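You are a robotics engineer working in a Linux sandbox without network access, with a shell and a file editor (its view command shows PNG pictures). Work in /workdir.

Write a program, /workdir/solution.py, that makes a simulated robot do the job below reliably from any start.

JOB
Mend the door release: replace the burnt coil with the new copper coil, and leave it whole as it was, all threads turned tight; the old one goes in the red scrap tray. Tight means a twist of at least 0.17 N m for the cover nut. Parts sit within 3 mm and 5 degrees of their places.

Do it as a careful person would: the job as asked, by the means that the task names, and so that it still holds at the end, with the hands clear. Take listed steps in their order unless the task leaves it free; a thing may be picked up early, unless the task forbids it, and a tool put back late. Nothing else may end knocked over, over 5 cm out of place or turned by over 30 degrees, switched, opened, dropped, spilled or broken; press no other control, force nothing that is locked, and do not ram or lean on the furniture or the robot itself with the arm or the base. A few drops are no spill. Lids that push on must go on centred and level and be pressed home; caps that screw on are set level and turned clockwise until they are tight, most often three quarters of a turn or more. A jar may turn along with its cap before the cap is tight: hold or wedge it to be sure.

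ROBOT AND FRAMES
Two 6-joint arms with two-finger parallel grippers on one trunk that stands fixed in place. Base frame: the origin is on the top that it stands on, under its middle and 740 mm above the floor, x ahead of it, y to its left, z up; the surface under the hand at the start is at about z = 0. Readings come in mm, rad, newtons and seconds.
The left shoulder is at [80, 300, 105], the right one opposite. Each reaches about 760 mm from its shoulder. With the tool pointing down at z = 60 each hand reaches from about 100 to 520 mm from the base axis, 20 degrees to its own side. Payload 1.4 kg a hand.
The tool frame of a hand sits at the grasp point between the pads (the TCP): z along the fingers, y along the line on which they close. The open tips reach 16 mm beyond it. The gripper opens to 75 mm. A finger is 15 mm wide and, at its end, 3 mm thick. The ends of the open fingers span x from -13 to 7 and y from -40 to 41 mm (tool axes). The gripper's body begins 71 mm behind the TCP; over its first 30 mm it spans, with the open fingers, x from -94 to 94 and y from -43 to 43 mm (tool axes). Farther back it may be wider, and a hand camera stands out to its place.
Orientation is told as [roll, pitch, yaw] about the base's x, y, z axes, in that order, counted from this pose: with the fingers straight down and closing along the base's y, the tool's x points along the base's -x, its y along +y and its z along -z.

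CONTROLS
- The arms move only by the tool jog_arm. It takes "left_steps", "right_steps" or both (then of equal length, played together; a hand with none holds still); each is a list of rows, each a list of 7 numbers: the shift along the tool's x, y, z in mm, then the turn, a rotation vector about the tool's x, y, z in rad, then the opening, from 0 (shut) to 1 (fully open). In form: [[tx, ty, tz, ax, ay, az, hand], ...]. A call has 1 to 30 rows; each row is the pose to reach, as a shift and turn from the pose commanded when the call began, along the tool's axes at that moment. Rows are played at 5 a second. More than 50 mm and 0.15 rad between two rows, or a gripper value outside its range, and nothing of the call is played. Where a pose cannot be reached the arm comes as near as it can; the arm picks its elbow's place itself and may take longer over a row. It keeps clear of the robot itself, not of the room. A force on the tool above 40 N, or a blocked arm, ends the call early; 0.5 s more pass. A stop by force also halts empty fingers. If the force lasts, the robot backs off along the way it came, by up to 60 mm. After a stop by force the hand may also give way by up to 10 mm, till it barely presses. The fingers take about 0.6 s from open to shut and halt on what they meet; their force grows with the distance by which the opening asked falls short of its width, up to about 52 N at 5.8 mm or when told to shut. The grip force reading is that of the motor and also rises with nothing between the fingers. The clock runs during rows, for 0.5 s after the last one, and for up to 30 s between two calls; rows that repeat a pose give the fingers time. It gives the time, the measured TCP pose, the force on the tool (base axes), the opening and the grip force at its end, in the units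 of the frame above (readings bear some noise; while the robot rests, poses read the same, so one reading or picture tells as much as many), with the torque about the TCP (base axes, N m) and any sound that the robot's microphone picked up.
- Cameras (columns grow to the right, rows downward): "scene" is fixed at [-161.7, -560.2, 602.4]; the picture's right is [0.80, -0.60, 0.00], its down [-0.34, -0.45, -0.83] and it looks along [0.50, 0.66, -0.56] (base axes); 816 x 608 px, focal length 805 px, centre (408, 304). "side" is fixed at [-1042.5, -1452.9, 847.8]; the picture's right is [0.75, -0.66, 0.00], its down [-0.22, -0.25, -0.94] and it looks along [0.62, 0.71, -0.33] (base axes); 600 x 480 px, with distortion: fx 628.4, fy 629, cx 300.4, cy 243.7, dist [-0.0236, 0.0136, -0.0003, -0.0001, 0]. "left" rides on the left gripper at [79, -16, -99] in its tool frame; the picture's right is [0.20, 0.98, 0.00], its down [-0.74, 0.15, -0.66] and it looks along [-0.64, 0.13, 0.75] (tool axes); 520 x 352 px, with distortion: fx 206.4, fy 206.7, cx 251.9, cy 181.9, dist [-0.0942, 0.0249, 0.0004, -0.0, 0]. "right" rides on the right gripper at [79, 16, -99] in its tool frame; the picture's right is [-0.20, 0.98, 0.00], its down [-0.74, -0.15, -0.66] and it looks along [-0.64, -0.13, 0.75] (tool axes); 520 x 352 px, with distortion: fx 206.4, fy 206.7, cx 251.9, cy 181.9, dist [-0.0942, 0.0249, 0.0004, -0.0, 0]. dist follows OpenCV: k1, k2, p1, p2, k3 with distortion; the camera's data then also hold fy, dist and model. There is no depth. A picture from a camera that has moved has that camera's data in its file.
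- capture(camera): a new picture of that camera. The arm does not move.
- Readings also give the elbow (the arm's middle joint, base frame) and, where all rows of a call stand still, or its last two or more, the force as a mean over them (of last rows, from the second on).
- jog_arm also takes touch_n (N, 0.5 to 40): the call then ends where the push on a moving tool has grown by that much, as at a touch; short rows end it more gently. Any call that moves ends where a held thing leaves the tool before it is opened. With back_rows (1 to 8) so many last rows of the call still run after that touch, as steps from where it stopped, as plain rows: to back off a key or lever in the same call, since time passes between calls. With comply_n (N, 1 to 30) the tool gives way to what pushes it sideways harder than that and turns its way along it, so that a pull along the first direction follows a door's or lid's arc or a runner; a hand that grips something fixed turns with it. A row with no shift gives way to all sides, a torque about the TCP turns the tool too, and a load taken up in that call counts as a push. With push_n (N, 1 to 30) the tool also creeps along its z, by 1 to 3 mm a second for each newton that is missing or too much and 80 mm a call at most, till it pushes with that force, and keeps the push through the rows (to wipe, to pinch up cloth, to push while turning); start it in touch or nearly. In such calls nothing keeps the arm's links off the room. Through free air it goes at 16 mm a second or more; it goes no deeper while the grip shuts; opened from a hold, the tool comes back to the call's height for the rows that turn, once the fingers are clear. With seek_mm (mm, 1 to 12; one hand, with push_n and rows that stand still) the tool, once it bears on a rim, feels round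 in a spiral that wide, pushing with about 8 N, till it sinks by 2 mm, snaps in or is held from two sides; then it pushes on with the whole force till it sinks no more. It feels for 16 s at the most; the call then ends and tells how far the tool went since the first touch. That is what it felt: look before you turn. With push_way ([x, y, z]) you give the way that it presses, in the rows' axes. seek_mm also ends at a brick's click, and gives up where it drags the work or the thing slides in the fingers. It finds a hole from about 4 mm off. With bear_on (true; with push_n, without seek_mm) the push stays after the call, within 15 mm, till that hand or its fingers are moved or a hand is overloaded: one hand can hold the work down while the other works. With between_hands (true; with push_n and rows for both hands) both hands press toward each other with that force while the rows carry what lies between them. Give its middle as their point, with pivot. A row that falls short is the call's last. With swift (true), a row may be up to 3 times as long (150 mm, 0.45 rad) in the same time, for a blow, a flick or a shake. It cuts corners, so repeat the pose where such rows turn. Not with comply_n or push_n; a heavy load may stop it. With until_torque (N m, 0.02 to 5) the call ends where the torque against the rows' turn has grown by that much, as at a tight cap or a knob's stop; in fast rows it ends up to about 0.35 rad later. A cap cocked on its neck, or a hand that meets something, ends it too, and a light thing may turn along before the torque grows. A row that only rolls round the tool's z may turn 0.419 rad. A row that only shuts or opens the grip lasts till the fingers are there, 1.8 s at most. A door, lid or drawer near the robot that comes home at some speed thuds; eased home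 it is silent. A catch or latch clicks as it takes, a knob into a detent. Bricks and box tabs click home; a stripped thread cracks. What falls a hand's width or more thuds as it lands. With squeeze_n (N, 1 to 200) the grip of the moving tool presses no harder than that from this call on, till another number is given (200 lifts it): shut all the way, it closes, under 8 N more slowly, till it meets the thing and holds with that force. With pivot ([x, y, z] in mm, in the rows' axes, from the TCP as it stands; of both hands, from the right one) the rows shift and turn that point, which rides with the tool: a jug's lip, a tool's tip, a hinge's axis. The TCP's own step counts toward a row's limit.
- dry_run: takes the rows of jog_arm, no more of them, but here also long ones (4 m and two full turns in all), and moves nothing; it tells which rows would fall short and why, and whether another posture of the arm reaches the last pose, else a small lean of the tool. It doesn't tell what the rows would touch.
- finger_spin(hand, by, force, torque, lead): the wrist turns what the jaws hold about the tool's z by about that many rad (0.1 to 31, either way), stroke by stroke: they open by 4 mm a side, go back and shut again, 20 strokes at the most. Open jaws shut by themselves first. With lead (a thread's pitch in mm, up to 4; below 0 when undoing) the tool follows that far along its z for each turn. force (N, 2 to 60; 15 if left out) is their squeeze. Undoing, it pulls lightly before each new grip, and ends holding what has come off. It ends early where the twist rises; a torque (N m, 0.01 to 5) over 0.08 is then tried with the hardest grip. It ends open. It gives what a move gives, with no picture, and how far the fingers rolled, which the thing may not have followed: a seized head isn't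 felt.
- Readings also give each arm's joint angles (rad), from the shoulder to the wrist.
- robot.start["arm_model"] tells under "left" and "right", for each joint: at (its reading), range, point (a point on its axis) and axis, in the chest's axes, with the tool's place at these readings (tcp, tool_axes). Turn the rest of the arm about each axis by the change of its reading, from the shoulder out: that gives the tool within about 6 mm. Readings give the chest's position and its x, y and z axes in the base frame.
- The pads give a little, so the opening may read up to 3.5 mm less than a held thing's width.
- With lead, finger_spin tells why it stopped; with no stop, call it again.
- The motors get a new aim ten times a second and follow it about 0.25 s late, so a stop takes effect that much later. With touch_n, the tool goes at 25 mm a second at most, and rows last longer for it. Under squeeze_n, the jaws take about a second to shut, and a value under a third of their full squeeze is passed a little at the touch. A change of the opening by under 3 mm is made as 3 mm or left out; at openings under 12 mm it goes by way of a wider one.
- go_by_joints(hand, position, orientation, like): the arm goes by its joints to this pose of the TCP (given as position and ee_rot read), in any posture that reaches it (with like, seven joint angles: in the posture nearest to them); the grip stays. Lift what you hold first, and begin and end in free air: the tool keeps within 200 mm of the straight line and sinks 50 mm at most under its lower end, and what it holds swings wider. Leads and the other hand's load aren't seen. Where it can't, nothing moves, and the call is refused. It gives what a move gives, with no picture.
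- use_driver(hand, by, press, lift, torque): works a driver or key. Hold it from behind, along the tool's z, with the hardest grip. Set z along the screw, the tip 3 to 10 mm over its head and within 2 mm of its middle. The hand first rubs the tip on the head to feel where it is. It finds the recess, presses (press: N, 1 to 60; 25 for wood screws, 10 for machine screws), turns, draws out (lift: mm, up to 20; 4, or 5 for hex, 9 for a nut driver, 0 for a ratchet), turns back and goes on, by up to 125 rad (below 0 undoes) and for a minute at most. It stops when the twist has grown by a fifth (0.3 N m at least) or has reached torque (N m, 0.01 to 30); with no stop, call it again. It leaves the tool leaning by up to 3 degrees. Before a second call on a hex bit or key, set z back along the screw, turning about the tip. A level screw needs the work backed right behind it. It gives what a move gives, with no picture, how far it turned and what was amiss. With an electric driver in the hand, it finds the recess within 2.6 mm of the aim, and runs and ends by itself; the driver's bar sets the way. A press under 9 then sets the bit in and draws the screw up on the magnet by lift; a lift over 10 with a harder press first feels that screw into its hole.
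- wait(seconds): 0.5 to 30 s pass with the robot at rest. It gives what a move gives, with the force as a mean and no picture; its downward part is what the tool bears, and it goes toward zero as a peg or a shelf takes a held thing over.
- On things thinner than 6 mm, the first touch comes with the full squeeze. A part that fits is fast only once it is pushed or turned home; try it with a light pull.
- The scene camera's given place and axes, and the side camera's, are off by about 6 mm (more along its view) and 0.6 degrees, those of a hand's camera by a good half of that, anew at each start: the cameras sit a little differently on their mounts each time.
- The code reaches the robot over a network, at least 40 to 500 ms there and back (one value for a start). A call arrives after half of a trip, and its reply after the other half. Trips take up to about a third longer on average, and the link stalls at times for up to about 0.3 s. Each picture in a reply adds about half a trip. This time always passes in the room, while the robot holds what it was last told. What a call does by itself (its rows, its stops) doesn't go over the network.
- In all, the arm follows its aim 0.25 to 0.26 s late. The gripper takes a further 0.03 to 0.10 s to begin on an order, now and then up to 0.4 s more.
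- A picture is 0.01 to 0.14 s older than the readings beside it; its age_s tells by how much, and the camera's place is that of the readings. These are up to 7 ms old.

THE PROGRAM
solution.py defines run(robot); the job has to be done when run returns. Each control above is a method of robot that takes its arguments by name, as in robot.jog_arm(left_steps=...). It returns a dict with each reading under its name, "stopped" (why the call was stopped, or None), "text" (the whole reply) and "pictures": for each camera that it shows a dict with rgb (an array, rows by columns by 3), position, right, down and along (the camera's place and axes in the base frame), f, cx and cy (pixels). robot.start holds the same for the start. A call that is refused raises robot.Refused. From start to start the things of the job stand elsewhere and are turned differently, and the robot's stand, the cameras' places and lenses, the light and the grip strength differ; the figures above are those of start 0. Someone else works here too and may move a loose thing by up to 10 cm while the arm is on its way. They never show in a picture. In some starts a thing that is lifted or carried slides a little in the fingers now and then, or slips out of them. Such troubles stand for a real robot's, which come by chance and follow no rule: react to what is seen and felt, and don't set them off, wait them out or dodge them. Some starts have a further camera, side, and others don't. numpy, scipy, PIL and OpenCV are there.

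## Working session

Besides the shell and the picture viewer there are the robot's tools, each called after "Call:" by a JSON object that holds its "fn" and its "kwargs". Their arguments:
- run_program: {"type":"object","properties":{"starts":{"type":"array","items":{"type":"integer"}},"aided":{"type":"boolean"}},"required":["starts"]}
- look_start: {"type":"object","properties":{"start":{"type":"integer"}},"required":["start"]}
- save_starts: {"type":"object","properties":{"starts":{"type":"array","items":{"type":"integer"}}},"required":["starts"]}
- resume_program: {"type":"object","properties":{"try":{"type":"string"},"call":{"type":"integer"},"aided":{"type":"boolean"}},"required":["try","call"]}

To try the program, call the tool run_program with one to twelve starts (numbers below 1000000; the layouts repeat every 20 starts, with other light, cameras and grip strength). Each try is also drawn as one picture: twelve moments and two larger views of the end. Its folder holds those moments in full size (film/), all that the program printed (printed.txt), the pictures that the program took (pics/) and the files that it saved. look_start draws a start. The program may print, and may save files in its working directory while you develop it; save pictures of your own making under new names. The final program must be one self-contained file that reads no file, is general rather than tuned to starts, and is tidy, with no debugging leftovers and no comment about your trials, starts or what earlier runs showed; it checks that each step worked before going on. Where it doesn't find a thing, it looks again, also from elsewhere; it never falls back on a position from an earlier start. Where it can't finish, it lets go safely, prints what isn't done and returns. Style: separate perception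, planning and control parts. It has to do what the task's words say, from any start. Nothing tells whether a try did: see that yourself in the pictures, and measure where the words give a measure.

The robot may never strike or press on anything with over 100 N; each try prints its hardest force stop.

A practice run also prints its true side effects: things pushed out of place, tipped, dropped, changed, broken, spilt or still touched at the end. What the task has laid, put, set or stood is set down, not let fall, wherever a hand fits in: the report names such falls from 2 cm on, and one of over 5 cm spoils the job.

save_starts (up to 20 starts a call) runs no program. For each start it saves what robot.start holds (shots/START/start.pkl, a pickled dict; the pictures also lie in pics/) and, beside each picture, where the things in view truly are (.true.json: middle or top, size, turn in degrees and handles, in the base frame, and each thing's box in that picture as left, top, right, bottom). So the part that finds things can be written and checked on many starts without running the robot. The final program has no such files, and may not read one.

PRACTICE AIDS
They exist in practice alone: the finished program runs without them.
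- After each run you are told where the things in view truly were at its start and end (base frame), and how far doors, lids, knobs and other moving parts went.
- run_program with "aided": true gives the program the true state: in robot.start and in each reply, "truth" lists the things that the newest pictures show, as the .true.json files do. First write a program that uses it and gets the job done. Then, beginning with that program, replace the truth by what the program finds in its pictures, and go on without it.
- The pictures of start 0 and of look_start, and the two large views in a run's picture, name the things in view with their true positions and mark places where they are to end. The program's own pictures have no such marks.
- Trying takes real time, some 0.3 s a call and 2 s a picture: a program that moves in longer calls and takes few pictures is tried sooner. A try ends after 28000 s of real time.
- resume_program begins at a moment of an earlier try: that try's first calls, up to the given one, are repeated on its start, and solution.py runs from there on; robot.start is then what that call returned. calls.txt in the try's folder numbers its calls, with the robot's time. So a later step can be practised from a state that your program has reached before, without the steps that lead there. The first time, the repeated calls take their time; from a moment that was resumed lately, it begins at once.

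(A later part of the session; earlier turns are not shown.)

View /workdir/dev/sheet0.png

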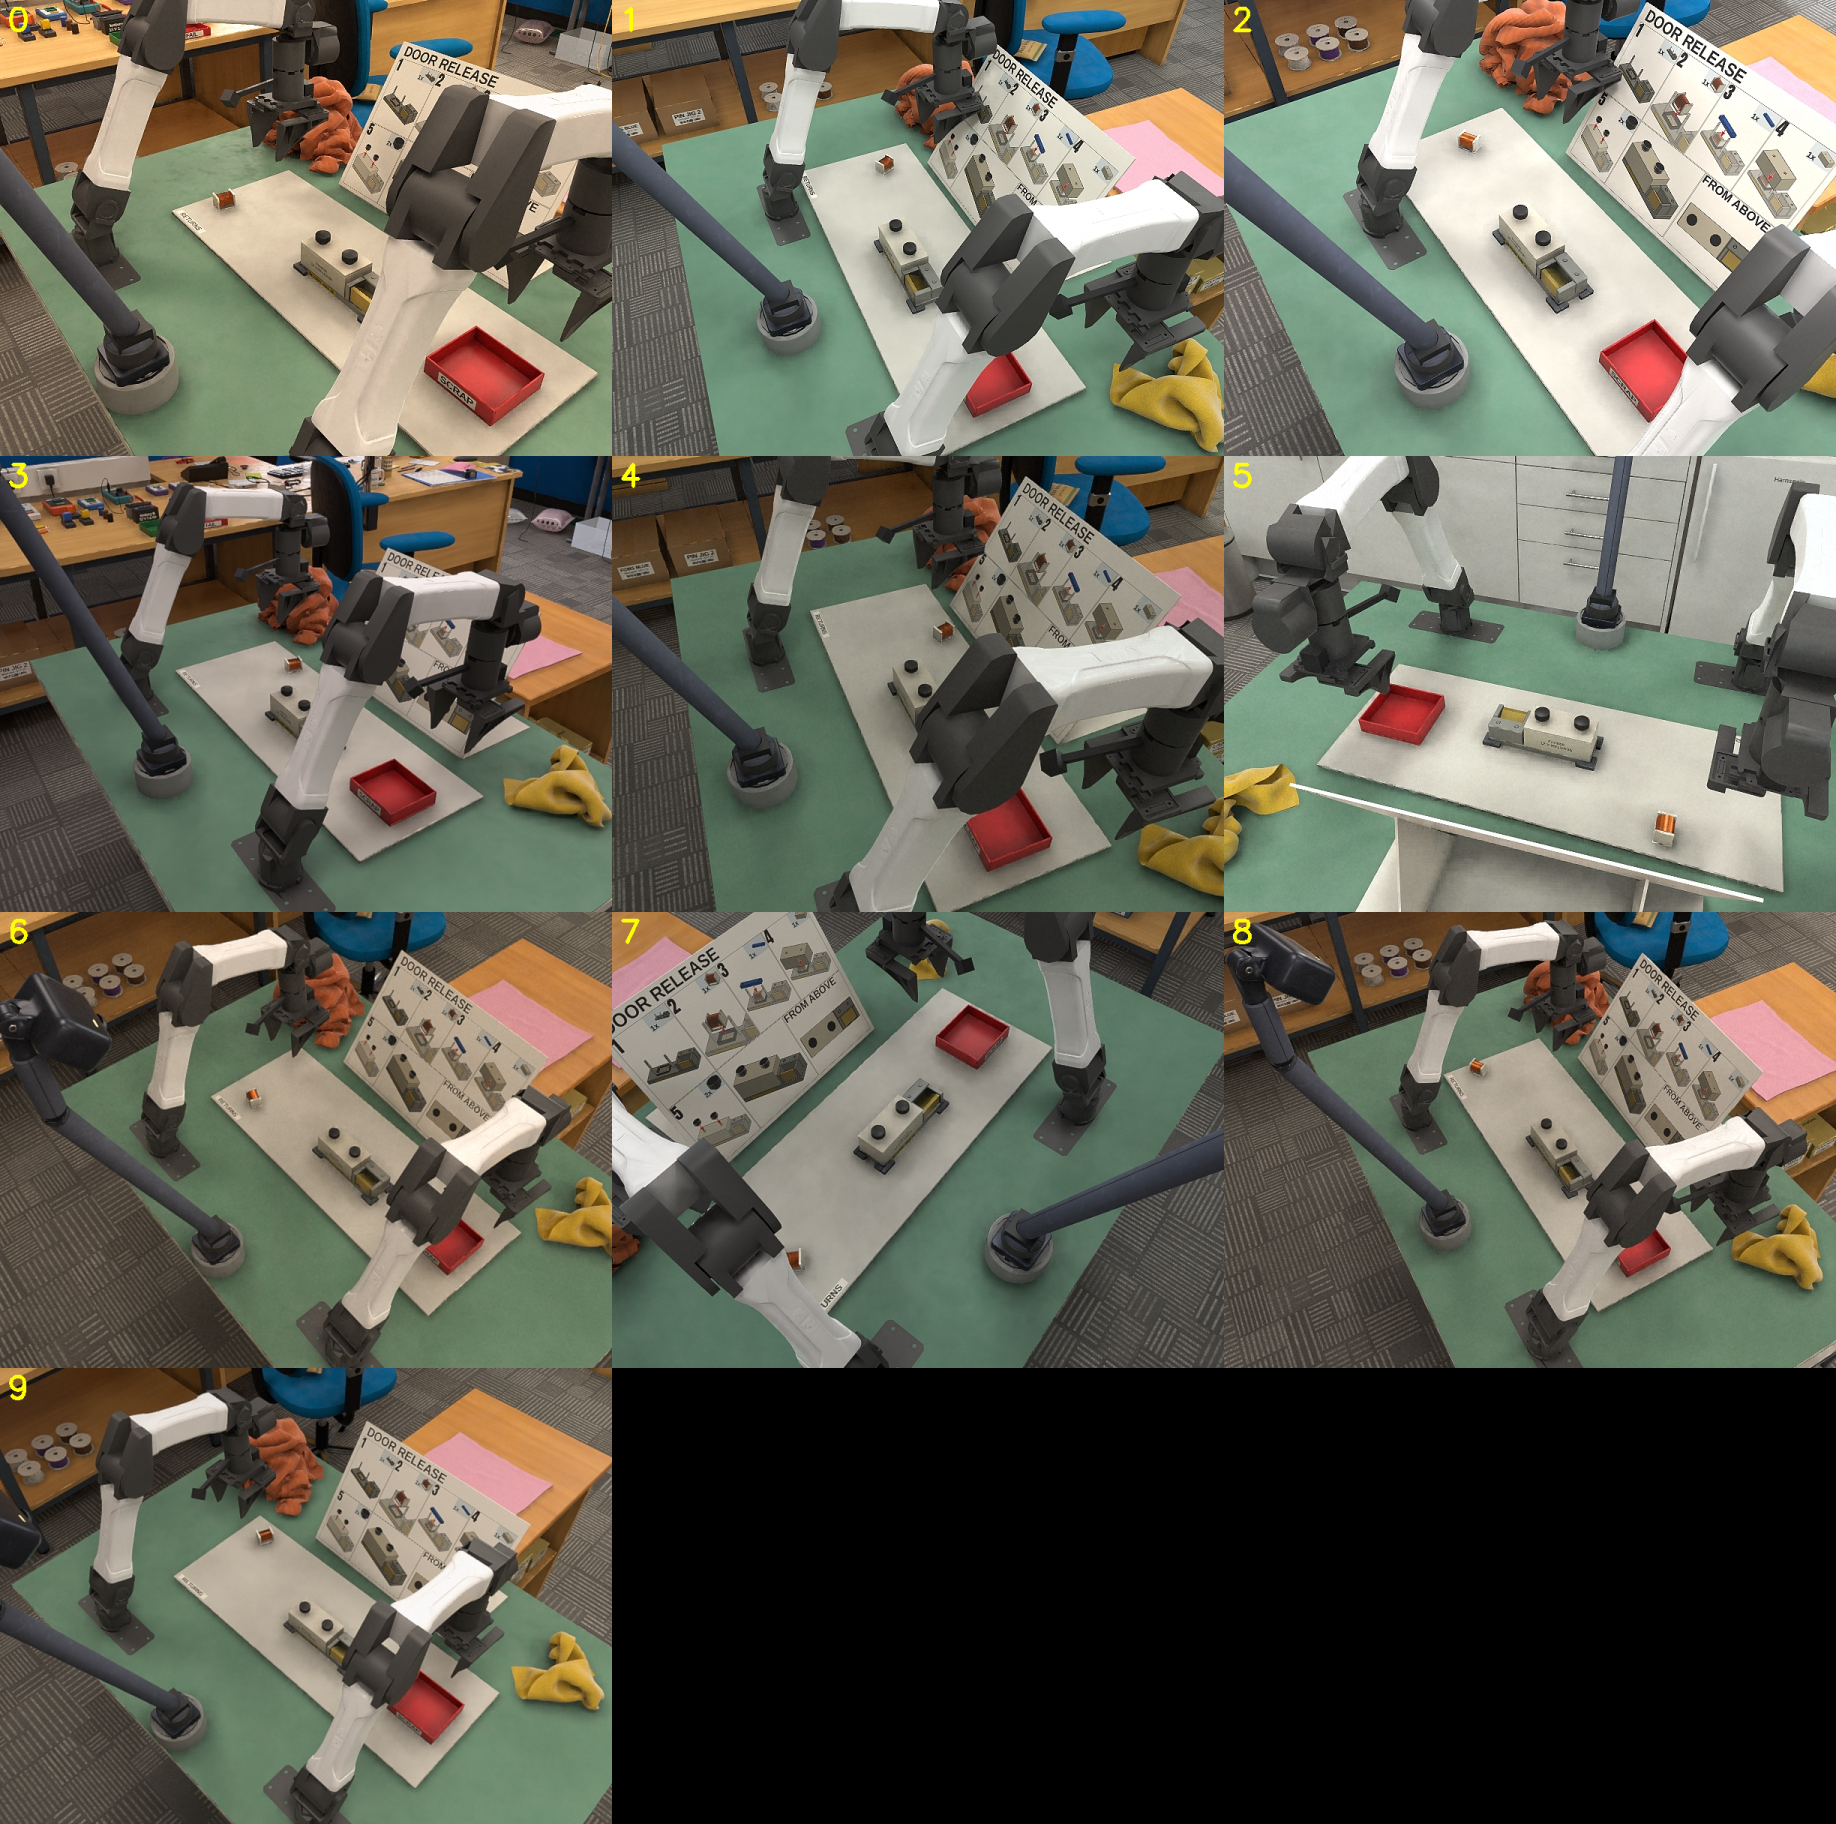

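View /workdir/dev/sheet1.png

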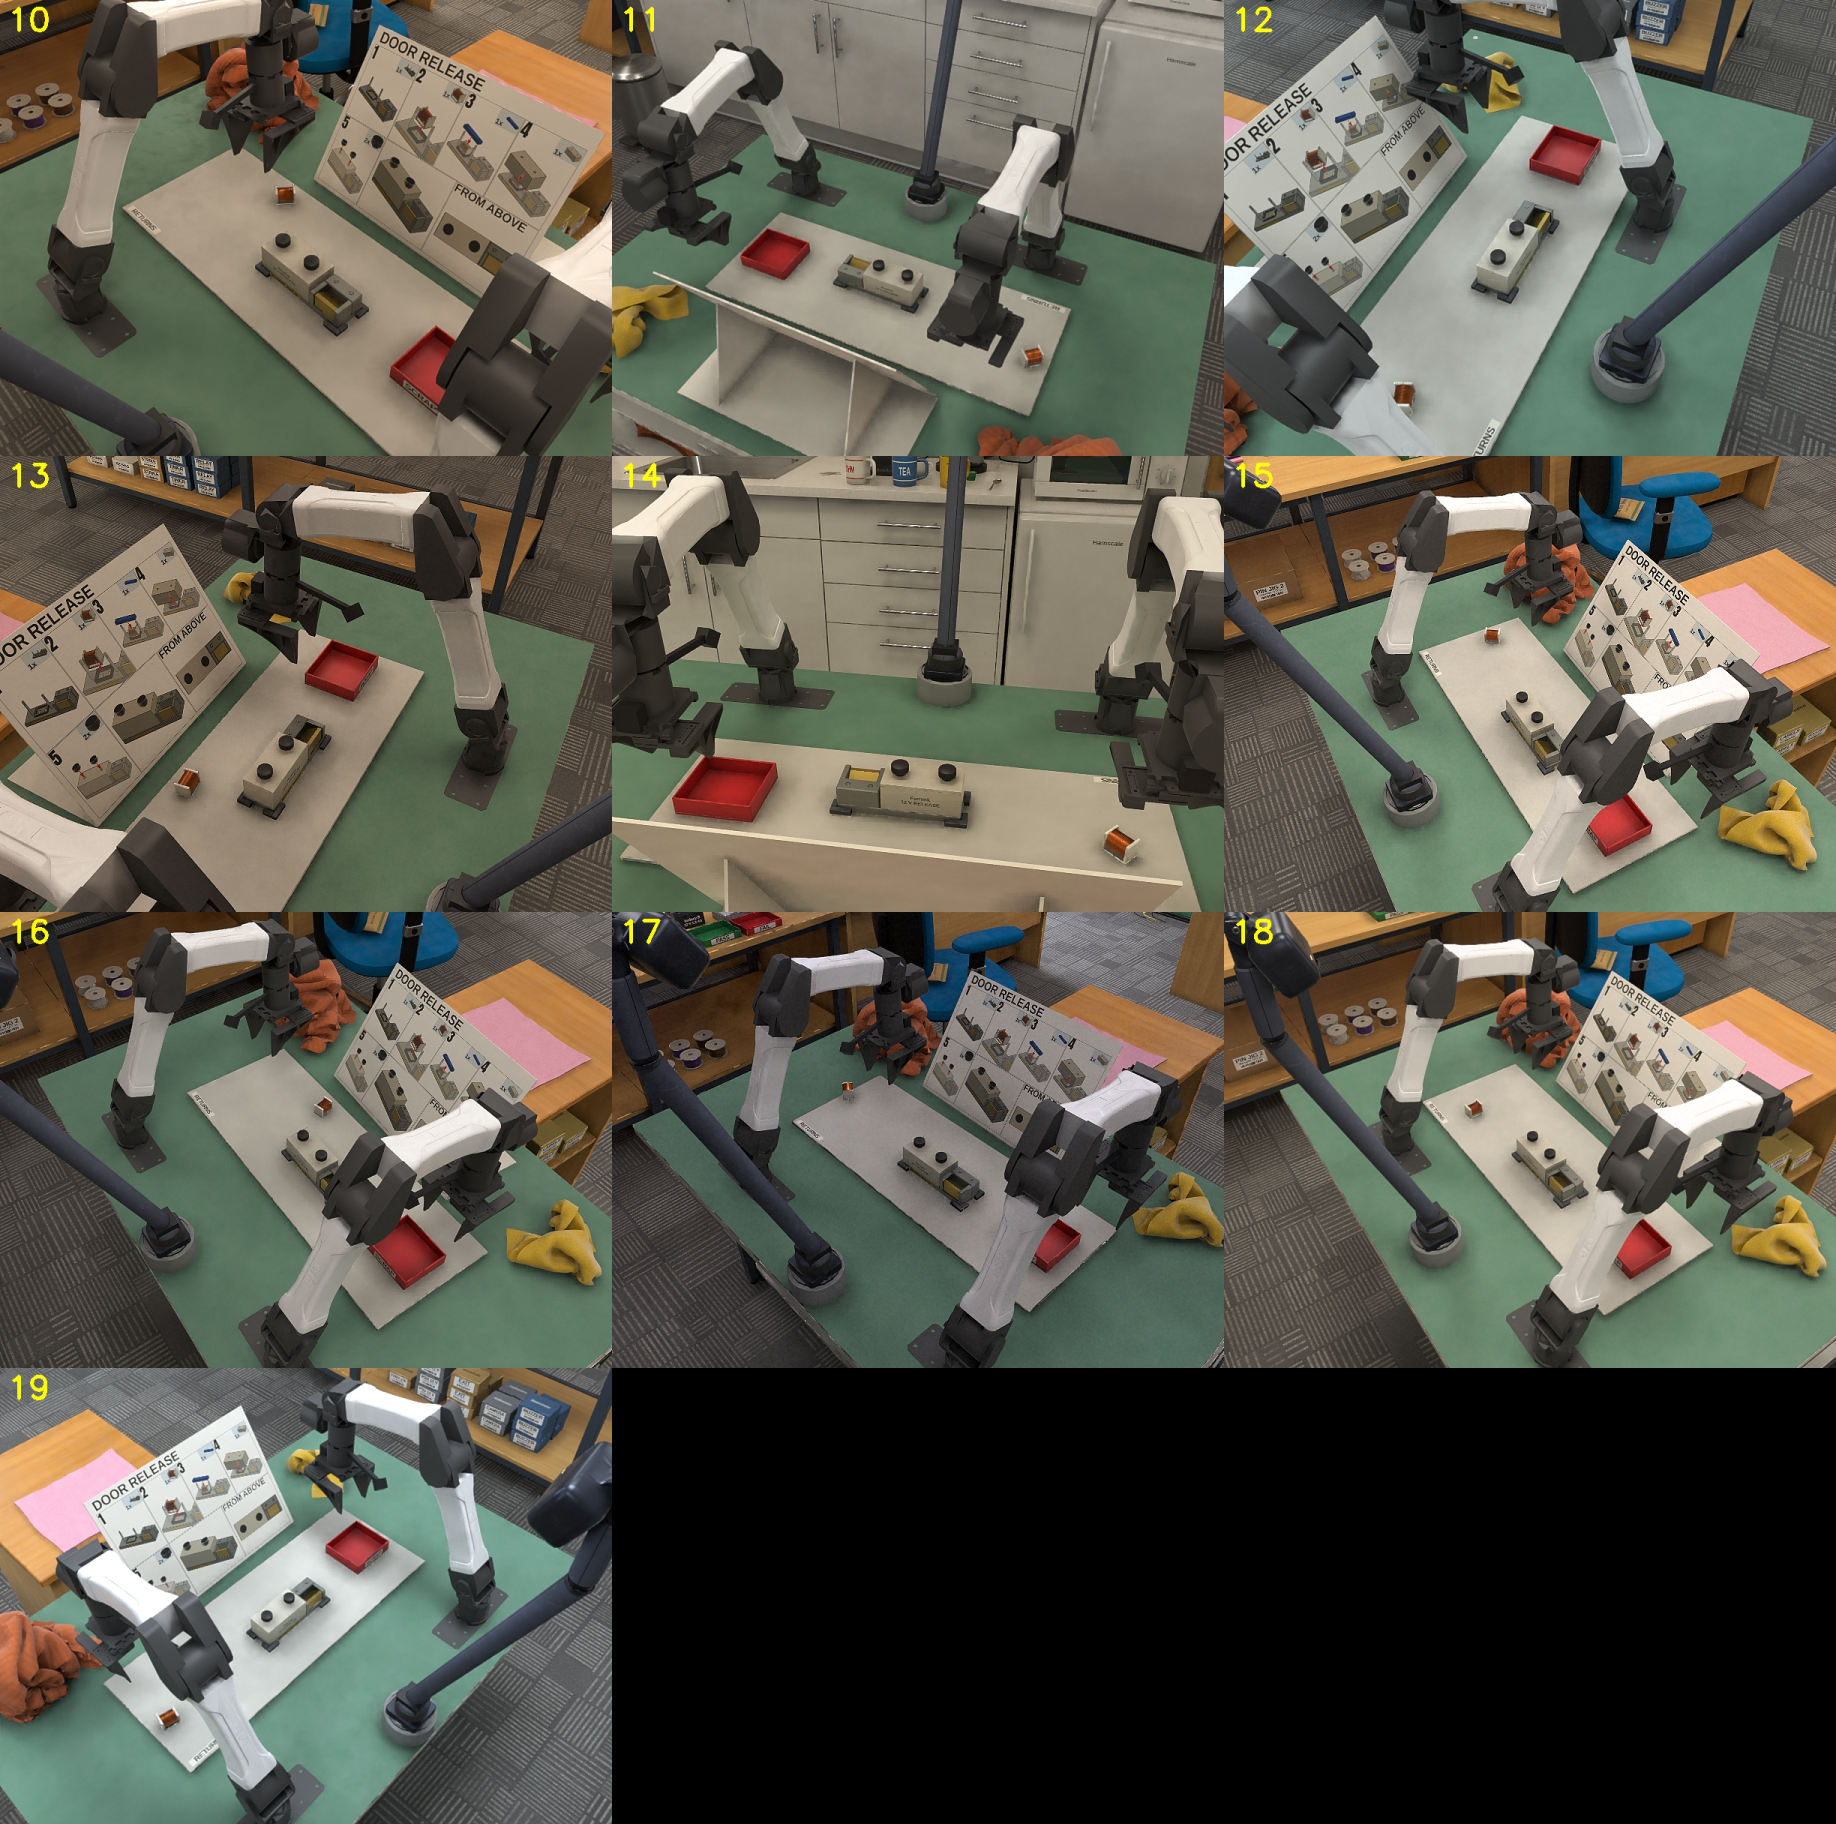

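```bash
cd /workdir; python3 - <<'E'
import json,pickle
for s in range(20):
    t=json.load(open(f'/workdir/shots/{s}/pics/000_scene.true.json'))
    d=pickle.load(open(f'shots/{s}/start.pkl','rb'))
    print('---',s, list(d['pictures']), d['pictures']['scene']['position'], d['left_position'], d['right_position'], d['chest position'])
    for th in t['things']:
        n=th['name']
        if any(k in n for k in ['coil','release','nut','tray','board','plunger','spring']) and 'centre' in th:
            print('   ',n,th['centre'],th.get('size'),th.get('yaw'))
    print('    others:',[ (th['name'],th.get('centre')) for th in t['things'] if not any(k in th['name'] for k in ['coil','release','nut','tray','board']) and th.get('centre',[0,0,0])[2]>-20])
E
```

```text
--- 0 ['scene', 'right', 'left', 'side'] [-161.7 -560.2  602.4] [399.7, 291.2, 110.9] [400.3, -293.4, 122.2] [0.1, 0.1, 105.0]
    copper coil [308.0, 304.0, 22.0] [36.0, 26.0, 28.0] 171.0
    release cover [335.0, 10.0, 41.0] [108.0, 54.0, 42.0] -90.0
    cover nut [335.0, 42.0, 70.0] [23.0, 23.0, 16.0] -90.0
    cover nut [335.0, -22.0, 70.0] [23.0, 23.0, 16.0] -90.0
    red scrap tray [355.0, -265.0, 22.0] [110.0, 100.0, 28.0] -90.0
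    release body [335.0, -20.0, 40.0] [170.0, 54.0, 64.0] -90.0
    repair board [355.0, 0.0, 8.0] [700.0, 270.0, 16.0] -90.0
    release leaflet [635.0, 37.0, 133.0] [420.0, 193.0, 265.0] -90.0
    others: [('orange t-shirt', [617.0, 433.0, 44.0]), ('yellow duster', [617.0, -422.0, 21.0])]
--- 1 ['scene', 'right', 'left', 'side'] [ -15.  -542.6  759. ] [400.0, 292.2, 116.8] [398.3, -293.0, 123.4] [-0.0, -0.1, 104.9]
    copper coil [306.0, 328.0, 22.0] [36.0, 26.0, 28.0] 24.0
    release cover [235.0, 60.0, 41.0] [108.0, 54.0, 42.0] -90.0
    cover nut [235.0, 92.0, 70.0] [23.0, 23.0, 16.0] -90.0
    cover nut [235.0, 28.0, 70.0] [23.0, 23.0, 16.0] -90.0
    red scrap tray [255.0, -215.0, 22.0] [110.0, 100.0, 28.0] -90.0
    release leaflet [502.0, 103.0, 133.0] [420.0, 193.0, 265.0] -90.0
    repair board [255.0, 50.0, 8.0] [700.0, 270.0, 16.0] -90.0
    release body [235.0, 30.0, 40.0] [170.0, 54.0, 64.0] -90.0
    others: [('yellow duster', [517.0, -372.0, 21.0]), ('orange t-shirt', [517.0, 483.0, 44.0])]
--- 2 ['scene', 'right', 'left', 'side'] [-128.9 -417.1  810.3] [400.0, 291.9, 118.1] [400.8, -292.1, 122.8] [0.1, -0.1, 104.9]
    copper coil [276.0, 381.0, 22.0] [36.0, 26.0, 28.0] 120.0
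    release cover [235.0, 110.0, 41.0] [108.0, 54.0, 42.0] -90.0
    cover nut [235.0, 142.0, 70.0] [23.0, 23.0, 16.0] -90.0
    cover nut [235.0, 78.0, 70.0] [23.0, 23.0, 16.0] -90.0
    red scrap tray [255.0, -165.0, 22.0] [110.0, 100.0, 28.0] -90.0
    release leaflet [525.0, 67.0, 133.0] [420.0, 193.0, 265.0] -88.0
    repair board [255.0, 100.0, 8.0] [700.0, 270.0, 16.0] -90.0
    release body [235.0, 80.0, 40.0] [170.0, 54.0, 64.0] -90.0
    others: [('yellow duster', [517.0, -322.0, 21.0]), ('orange t-shirt', [517.0, 533.0, 44.0])]
--- 3 ['scene', 'right', 'left', 'side'] [-275.7 -872.3  731.3] [398.8, 292.0, 122.5] [400.5, -292.1, 121.9] [0.0, -0.1, 105.1]
    copper coil [400.0, 200.0, 22.0] [36.0, 26.0, 28.0] 166.0
    release cover [285.0, 10.0, 41.0] [108.0, 54.0, 42.0] -90.0
    cover nut [285.0, 42.0, 70.0] [23.0, 23.0, 16.0] -90.0
    cover nut [285.0, -22.0, 70.0] [23.0, 23.0, 16.0] -90.0
    red scrap tray [305.0, -265.0, 22.0] [110.0, 100.0, 28.0] -90.0
    release body [285.0, -20.0, 40.0] [170.0, 54.0, 64.0] -90.0
    release leaflet [581.0, -42.0, 133.0] [420.0, 193.0, 265.0] -90.0
    repair board [305.0, 0.0, 8.0] [700.0, 270.0, 16.0] -90.0
    others: [('yellow duster', [567.0, -422.0, 21.0]), ('orange t-shirt', [567.0, 433.0, 44.0])]
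--- 4 ['scene', 'right', 'left', 'side'] [  40.3 -555.4  727.9] [398.4, 292.6, 115.1] [400.3, -292.6, 122.3] [0.1, -0.1, 105.1]
    copper coil [402.0, 213.0, 22.0] [36.0, 26.0, 28.0] 16.0
    release cover [285.0, 60.0, 41.0] [108.0, 54.0, 42.0] -90.0
    cover nut [285.0, 92.0, 70.0] [23.0, 23.0, 16.0] -90.0
    cover nut [285.0, 28.0, 70.0] [23.0, 23.0, 16.0] -90.0
    red scrap tray [305.0, -215.0, 22.0] [110.0, 100.0, 28.0] -90.0
    release leaflet [560.0, 101.0, 133.0] [420.0, 193.0, 265.0] -89.0
    repair board [305.0, 50.0, 8.0] [700.0, 270.0, 16.0] -90.0
    release body [285.0, 30.0, 40.0] [170.0, 54.0, 64.0] -90.0
    others: [('yellow duster', [567.0, -372.0, 21.0]), ('orange t-shirt', [567.0, 483.0, 44.0])]
--- 5 ['scene', 'right', 'left', 'side'] [924.2 160.  669.3] [400.4, 291.5, 117.7] [398.7, -292.9, 123.9] [-0.0, -0.2, 105.1]
    copper coil [452.0, 192.0, 22.0] [36.0, 26.0, 28.0] -179.0
    release cover [335.0, 10.0, 41.0] [108.0, 54.0, 42.0] -90.0
    cover nut [335.0, 42.0, 70.0] [23.0, 23.0, 16.0] -90.0
    cover nut [335.0, -22.0, 70.0] [23.0, 23.0, 16.0] -90.0
    red scrap tray [355.0, -265.0, 22.0] [110.0, 100.0, 28.0] -90.0
    release body [335.0, -20.0, 40.0] [170.0, 54.0, 64.0] -90.0
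    repair board [355.0, 0.0, 8.0] [700.0, 270.0, 16.0] -90.0
    release leaflet [626.0, 48.0, 133.0] [420.0, 193.0, 265.0] -88.0
    others: [('orange t-shirt', [617.0, 433.0, 44.0]), ('yellow duster', [617.0, -422.0, 21.0])]
--- 6 ['scene', 'right', 'left', 'side'] [-238.5 -552.2 1109.4] [396.0, 291.9, 115.4] [399.5, -292.9, 122.6] [0.0, 0.0, 104.9]
    copper coil [288.0, 269.0, 22.0] [36.0, 26.0, 28.0] -109.0
    release cover [335.0, 10.0, 41.0] [108.0, 54.0, 42.0] -90.0
    cover nut [335.0, 42.0, 70.0] [23.0, 23.0, 16.0] -90.0
    cover nut [335.0, -22.0, 70.0] [23.0, 23.0, 16.0] -90.0
    red scrap tray [355.0, -265.0, 22.0] [110.0, 100.0, 28.0] -90.0
    release body [335.0, -20.0, 40.0] [170.0, 54.0, 64.0] -90.0
    repair board [355.0, 0.0, 8.0] [700.0, 270.0, 16.0] -90.0
    release leaflet [621.0, 20.0, 133.0] [420.0, 193.0, 265.0] -94.0
    others: [('yellow duster', [617.0, -422.0, 21.0]), ('orange t-shirt', [617.0, 433.0, 44.0])]
--- 7 ['scene', 'right', 'left', 'side'] [-69.3 345.  846.1] [400.5, 292.5, 118.0] [399.5, -292.7, 123.0] [-0.1, -0.1, 105.0]
    copper coil [264.0, 230.0, 22.0] [36.0, 26.0, 28.0] -136.0
    release cover [285.0, -40.0, 41.0] [108.0, 54.0, 42.0] -90.0
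    cover nut [285.0, -8.0, 70.0] [23.0, 23.0, 16.0] -90.0
    cover nut [285.0, -72.0, 70.0] [23.0, 23.0, 16.0] -90.0
    red scrap tray [305.0, -315.0, 22.0] [110.0, 100.0, 28.0] -90.0
    release body [285.0, -70.0, 40.0] [170.0, 54.0, 64.0] -90.0
    repair board [305.0, -50.0, 8.0] [700.0, 270.0, 16.0] -90.0
    release leaflet [577.0, -14.0, 133.0] [420.0, 193.0, 265.0] -90.0
    controller kit board [520.0, 105.0, -186.0] [800.0, 270.0, 18.0] -90.0
    others: [('orange t-shirt', [567.0, 383.0, 44.0]), ('yellow duster', [567.0, -472.0, 21.0])]
--- 8 ['scene', 'right', 'left', 'side'] [-155.5 -650.4 1092.9] [399.3, 291.5, 116.2] [400.5, -292.3, 123.1] [-0.1, 0.0, 105.0]
    copper coil [250.0, 366.0, 22.0] [36.0, 26.0, 28.0] 122.0
    release cover [285.0, 60.0, 41.0] [108.0, 54.0, 42.0] -90.0
    cover nut [285.0, 92.0, 70.0] [23.0, 23.0, 16.0] -90.0
    cover nut [285.0, 28.0, 70.0] [23.0, 23.0, 16.0] -90.0
    red scrap tray [305.0, -215.0, 22.0] [110.0, 100.0, 28.0] -90.0
    release leaflet [575.0, 77.0, 133.0] [420.0, 193.0, 265.0] -93.0
    repair board [305.0, 50.0, 8.0] [700.0, 270.0, 16.0] -90.0
    release body [285.0, 30.0, 40.0] [170.0, 54.0, 64.0] -90.0
    others: [('yellow duster', [567.0, -372.0, 21.0]), ('orange t-shirt', [567.0, 483.0, 44.0])]
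--- 9 ['scene', 'right', 'left', 'side'] [-202.1 -536.8 1118.7] [398.9, 291.9, 115.4] [399.4, -293.3, 122.6] [0.1, 0.1, 104.8]
    copper coil [443.0, 231.0, 22.0] [36.0, 26.0, 28.0] -23.0
    release cover [335.0, -40.0, 41.0] [108.0, 54.0, 42.0] -90.0
    cover nut [335.0, -8.0, 70.0] [23.0, 23.0, 16.0] -90.0
    cover nut [335.0, -72.0, 70.0] [23.0, 23.0, 16.0] -90.0
    red scrap tray [355.0, -315.0, 22.0] [110.0, 100.0, 28.0] -90.0
    release body [335.0, -70.0, 40.0] [170.0, 54.0, 64.0] -90.0
    repair board [355.0, -50.0, 8.0] [700.0, 270.0, 16.0] -90.0
    release leaflet [620.0, -62.0, 133.0] [420.0, 193.0, 265.0] -92.0
    others: [('orange t-shirt', [617.0, 383.0, 44.0]), ('yellow duster', [617.0, -472.0, 21.0])]
--- 10 ['scene', 'right', 'left', 'side'] [-117.1 -374.5  772.2] [399.3, 292.1, 119.5] [400.0, -292.1, 123.4] [-0.0, -0.1, 104.9]
    copper coil [447.0, 262.0, 22.0] [36.0, 26.0, 28.0] -38.0
    release cover [335.0, 110.0, 41.0] [108.0, 54.0, 42.0] -90.0
    cover nut [335.0, 142.0, 70.0] [23.0, 23.0, 16.0] -90.0
    cover nut [335.0, 78.0, 70.0] [23.0, 23.0, 16.0] -90.0
    red scrap tray [355.0, -165.0, 22.0] [110.0, 100.0, 28.0] -90.0
    repair board [355.0, 100.0, 8.0] [700.0, 270.0, 16.0] -90.0
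    release body [335.0, 80.0, 40.0] [170.0, 54.0, 64.0] -90.0
    release leaflet [619.0, 60.0, 133.0] [420.0, 193.0, 265.0] -91.0
    others: [('yellow duster', [617.0, -322.0, 21.0]), ('orange t-shirt', [617.0, 533.0, 44.0])]
--- 11 ['scene', 'right', 'left', 'side'] [1055.7  487.1  937.6] [400.5, 292.0, 120.6] [397.4, -291.4, 125.5] [-0.1, -0.1, 105.0]
    copper coil [329.0, 367.0, 22.0] [36.0, 26.0, 28.0] 131.0
    release cover [285.0, 60.0, 41.0] [108.0, 54.0, 42.0] -90.0
    cover nut [285.0, 92.0, 70.0] [23.0, 23.0, 16.0] -90.0
    cover nut [285.0, 28.0, 70.0] [23.0, 23.0, 16.0] -90.0
    red scrap tray [305.0, -215.0, 22.0] [110.0, 100.0, 28.0] -90.0
    repair board [305.0, 50.0, 8.0] [700.0, 270.0, 16.0] -90.0
    release leaflet [565.0, 34.0, 133.0] [420.0, 193.0, 265.0] -90.0
    release body [285.0, 30.0, 40.0] [170.0, 54.0, 64.0] -90.0
    controller kit board [520.0, 205.0, -186.0] [800.0, 270.0, 18.0] -90.0
    others: [('yellow duster', [567.0, -372.0, 21.0]), ('orange t-shirt', [567.0, 483.0, 44.0])]
--- 12 ['scene', 'right', 'left', 'side'] [-67.3 456.3 816.2] [398.8, 292.0, 105.4] [401.1, -292.0, 122.2] [-0.0, 0.0, 105.0]
    copper coil [258.0, 182.0, 22.0] [36.0, 26.0, 28.0] -66.0
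    release cover [235.0, -90.0, 41.0] [108.0, 54.0, 42.0] -90.0
    cover nut [235.0, -58.0, 70.0] [23.0, 23.0, 16.0] -90.0
    cover nut [235.0, -122.0, 70.0] [23.0, 23.0, 16.0] -90.0
    red scrap tray [255.0, -365.0, 22.0] [110.0, 100.0, 28.0] -90.0
    release leaflet [523.0, -86.0, 133.0] [420.0, 193.0, 265.0] -89.0
    release body [235.0, -120.0, 40.0] [170.0, 54.0, 64.0] -90.0
    repair board [255.0, -100.0, 8.0] [700.0, 270.0, 16.0] -90.0
    others: [('orange t-shirt', [516.0, 333.0, 43.0]), ('yellow duster', [517.0, -522.0, 21.0])]
--- 13 ['scene', 'right', 'left', 'side'] [  6.5 422.2 812.4] [399.1, 293.1, 119.5] [398.6, -292.0, 125.8] [0.1, -0.0, 105.0]
    copper coil [452.0, -12.0, 22.0] [36.0, 26.0, 28.0] 99.0
    release cover [335.0, -90.0, 41.0] [108.0, 54.0, 42.0] -90.0
    cover nut [335.0, -58.0, 70.0] [23.0, 23.0, 16.0] -90.0
    cover nut [335.0, -122.0, 70.0] [23.0, 23.0, 16.0] -90.0
    red scrap tray [355.0, -365.0, 22.0] [110.0, 100.0, 28.0] -90.0
    release body [335.0, -120.0, 40.0] [170.0, 54.0, 64.0] -90.0
    repair board [355.0, -100.0, 8.0] [700.0, 270.0, 16.0] -90.0
    release leaflet [629.0, -100.0, 133.0] [420.0, 193.0, 265.0] -90.0
    others: [('orange t-shirt', [617.0, 333.0, 44.0]), ('yellow duster', [617.0, -522.0, 21.0])]
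--- 14 ['scene', 'right', 'left', 'side'] [1001.4  108.9  569.3] [398.7, 291.4, 119.9] [399.5, -293.0, 123.3] [0.2, 0.0, 104.9]
    copper coil [382.0, 268.0, 22.0] [36.0, 26.0, 28.0] 47.0
    release cover [335.0, 10.0, 41.0] [108.0, 54.0, 42.0] -90.0
    cover nut [335.0, 42.0, 70.0] [23.0, 23.0, 16.0] -90.0
    cover nut [335.0, -22.0, 70.0] [23.0, 23.0, 16.0] -90.0
    red scrap tray [355.0, -265.0, 22.0] [110.0, 100.0, 28.0] -90.0
    release body [335.0, -20.0, 40.0] [170.0, 54.0, 64.0] -90.0
    repair board [355.0, 0.0, 8.0] [700.0, 270.0, 16.0] -90.0
    release leaflet [633.0, 21.0, 133.0] [420.0, 193.0, 265.0] -90.0
    others: [('yellow duster', [617.0, -422.0, 21.0]), ('orange t-shirt', [617.0, 433.0, 44.0])]
--- 15 ['scene', 'right', 'left', 'side'] [-136.5 -715.1 1009. ] [400.3, 292.0, 115.1] [401.0, -291.6, 122.0] [0.0, 0.2, 105.0]
    copper coil [344.0, 352.0, 22.0] [36.0, 26.0, 28.0] 146.0
    release cover [285.0, 60.0, 41.0] [108.0, 54.0, 42.0] -90.0
    cover nut [285.0, 92.0, 70.0] [23.0, 23.0, 16.0] -90.0
    cover nut [285.0, 28.0, 70.0] [23.0, 23.0, 16.0] -90.0
    red scrap tray [305.0, -215.0, 22.0] [110.0, 100.0, 28.0] -90.0
    repair board [305.0, 50.0, 8.0] [700.0, 270.0, 16.0] -90.0
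    release leaflet [564.0, 27.0, 133.0] [420.0, 193.0, 265.0] -92.0
    release body [285.0, 30.0, 40.0] [170.0, 54.0, 64.0] -90.0
    others: [('yellow duster', [567.0, -372.0, 21.0]), ('orange t-shirt', [567.0, 483.0, 44.0])]
--- 16 ['scene', 'right', 'left', 'side'] [-137.6 -647.4 1037.5] [399.5, 292.3, 115.1] [400.7, -292.4, 122.6] [-0.1, -0.1, 104.8]
    copper coil [445.0, 121.0, 22.0] [36.0, 26.0, 28.0] -168.0
    release cover [335.0, 10.0, 41.0] [108.0, 54.0, 42.0] -90.0
    cover nut [335.0, 42.0, 70.0] [23.0, 23.0, 16.0] -90.0
    cover nut [335.0, -22.0, 70.0] [23.0, 23.0, 16.0] -90.0
    red scrap tray [355.0, -265.0, 22.0] [110.0, 100.0, 28.0] -90.0
    release body [335.0, -20.0, 40.0] [170.0, 54.0, 64.0] -90.0
    repair board [355.0, 0.0, 8.0] [700.0, 270.0, 16.0] -90.0
    release leaflet [618.0, -12.0, 133.0] [420.0, 193.0, 265.0] -94.0
    others: [('yellow duster', [617.0, -422.0, 21.0]), ('orange t-shirt', [617.0, 433.0, 44.0])]
--- 17 ['scene', 'right', 'left', 'side'] [-337.  -613.3  931.8] [399.6, 291.6, 116.2] [399.3, -292.9, 122.9] [0.1, -0.2, 105.0]
    copper coil [377.0, 386.0, 22.0] [36.0, 26.0, 28.0] 54.0
    release cover [335.0, 60.0, 41.0] [108.0, 54.0, 42.0] -90.0
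    cover nut [335.0, 92.0, 70.0] [23.0, 23.0, 16.0] -90.0
    cover nut [335.0, 28.0, 70.0] [23.0, 23.0, 16.0] -90.0
    red scrap tray [355.0, -215.0, 22.0] [110.0, 100.0, 28.0] -90.0
    repair board [355.0, 50.0, 8.0] [700.0, 270.0, 16.0] -90.0
    release leaflet [625.0, 82.0, 133.0] [420.0, 193.0, 265.0] -92.0
    release body [335.0, 30.0, 40.0] [170.0, 54.0, 64.0] -90.0
    others: [('yellow duster', [617.0, -372.0, 21.0]), ('orange t-shirt', [617.0, 483.0, 44.0])]
--- 18 ['scene', 'right', 'left', 'side'] [-254.7 -707.4  986.7] [399.5, 291.8, 114.8] [398.9, -292.8, 122.3] [-0.1, -0.0, 105.0]
    copper coil [253.0, 291.0, 22.0] [36.0, 26.0, 28.0] -177.0
    release cover [285.0, 60.0, 41.0] [108.0, 54.0, 42.0] -90.0
    cover nut [285.0, 92.0, 70.0] [23.0, 23.0, 16.0] -90.0
    cover nut [285.0, 28.0, 70.0] [23.0, 23.0, 16.0] -90.0
    red scrap tray [305.0, -215.0, 22.0] [110.0, 100.0, 28.0] -90.0
    release leaflet [575.0, 73.0, 133.0] [420.0, 193.0, 265.0] -92.0
    repair board [305.0, 50.0, 8.0] [700.0, 270.0, 16.0] -90.0
    release body [285.0, 30.0, 40.0] [170.0, 54.0, 64.0] -90.0
    others: [('yellow duster', [567.0, -372.0, 21.0]), ('orange t-shirt', [567.0, 483.0, 44.0])]
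--- 19 ['scene', 'right', 'left', 'side'] [-251.7  526.9 1084.1] [399.6, 291.8, 114.3] [400.7, -292.1, 121.8] [-0.1, -0.0, 105.0]
    copper coil [327.0, 312.0, 22.0] [36.0, 26.0, 28.0] -102.0
    release cover [335.0, 10.0, 41.0] [108.0, 54.0, 42.0] -90.0
    cover nut [335.0, 42.0, 70.0] [23.0, 23.0, 16.0] -90.0
    cover nut [335.0, -22.0, 70.0] [23.0, 23.0, 16.0] -90.0
    red scrap tray [355.0, -265.0, 22.0] [110.0, 100.0, 28.0] -90.0
    release body [335.0, -20.0, 40.0] [170.0, 54.0, 64.0] -90.0
    repair board [355.0, 0.0, 8.0] [700.0, 270.0, 16.0] -90.0
    release leaflet [622.0, -23.0, 133.0] [420.0, 193.0, 265.0] -88.0
    others: [('yellow duster', [617.0, -422.0, 21.0]), ('orange t-shirt', [617.0, 433.0, 44.0])]
```

```bash
cd /workdir; python3 - <<'E'
import pickle, numpy as np, cv2
def crop(s,x0,y0,x1,y1,k):
    d=pickle.load(open(f'shots/{s}/start.pkl','rb'))
    im=d['pictures']['scene']['rgb'][:,:,::-1]
    return cv2.resize(im[y0:y1,x0:x1],None,fx=k,fy=k,interpolation=cv2.INTER_CUBIC)
cv2.imwrite('dev/a.png',crop(2,440,0,816,380,4))
cv2.imwrite('dev/b.png',crop(13,0,80,340,500,4))
cv2.imwrite('dev/c.png',np.vstack([crop(14,260,370,500,520,5),crop(5,310,300,550,450,5)]))
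E
```

```text
(no output)
```

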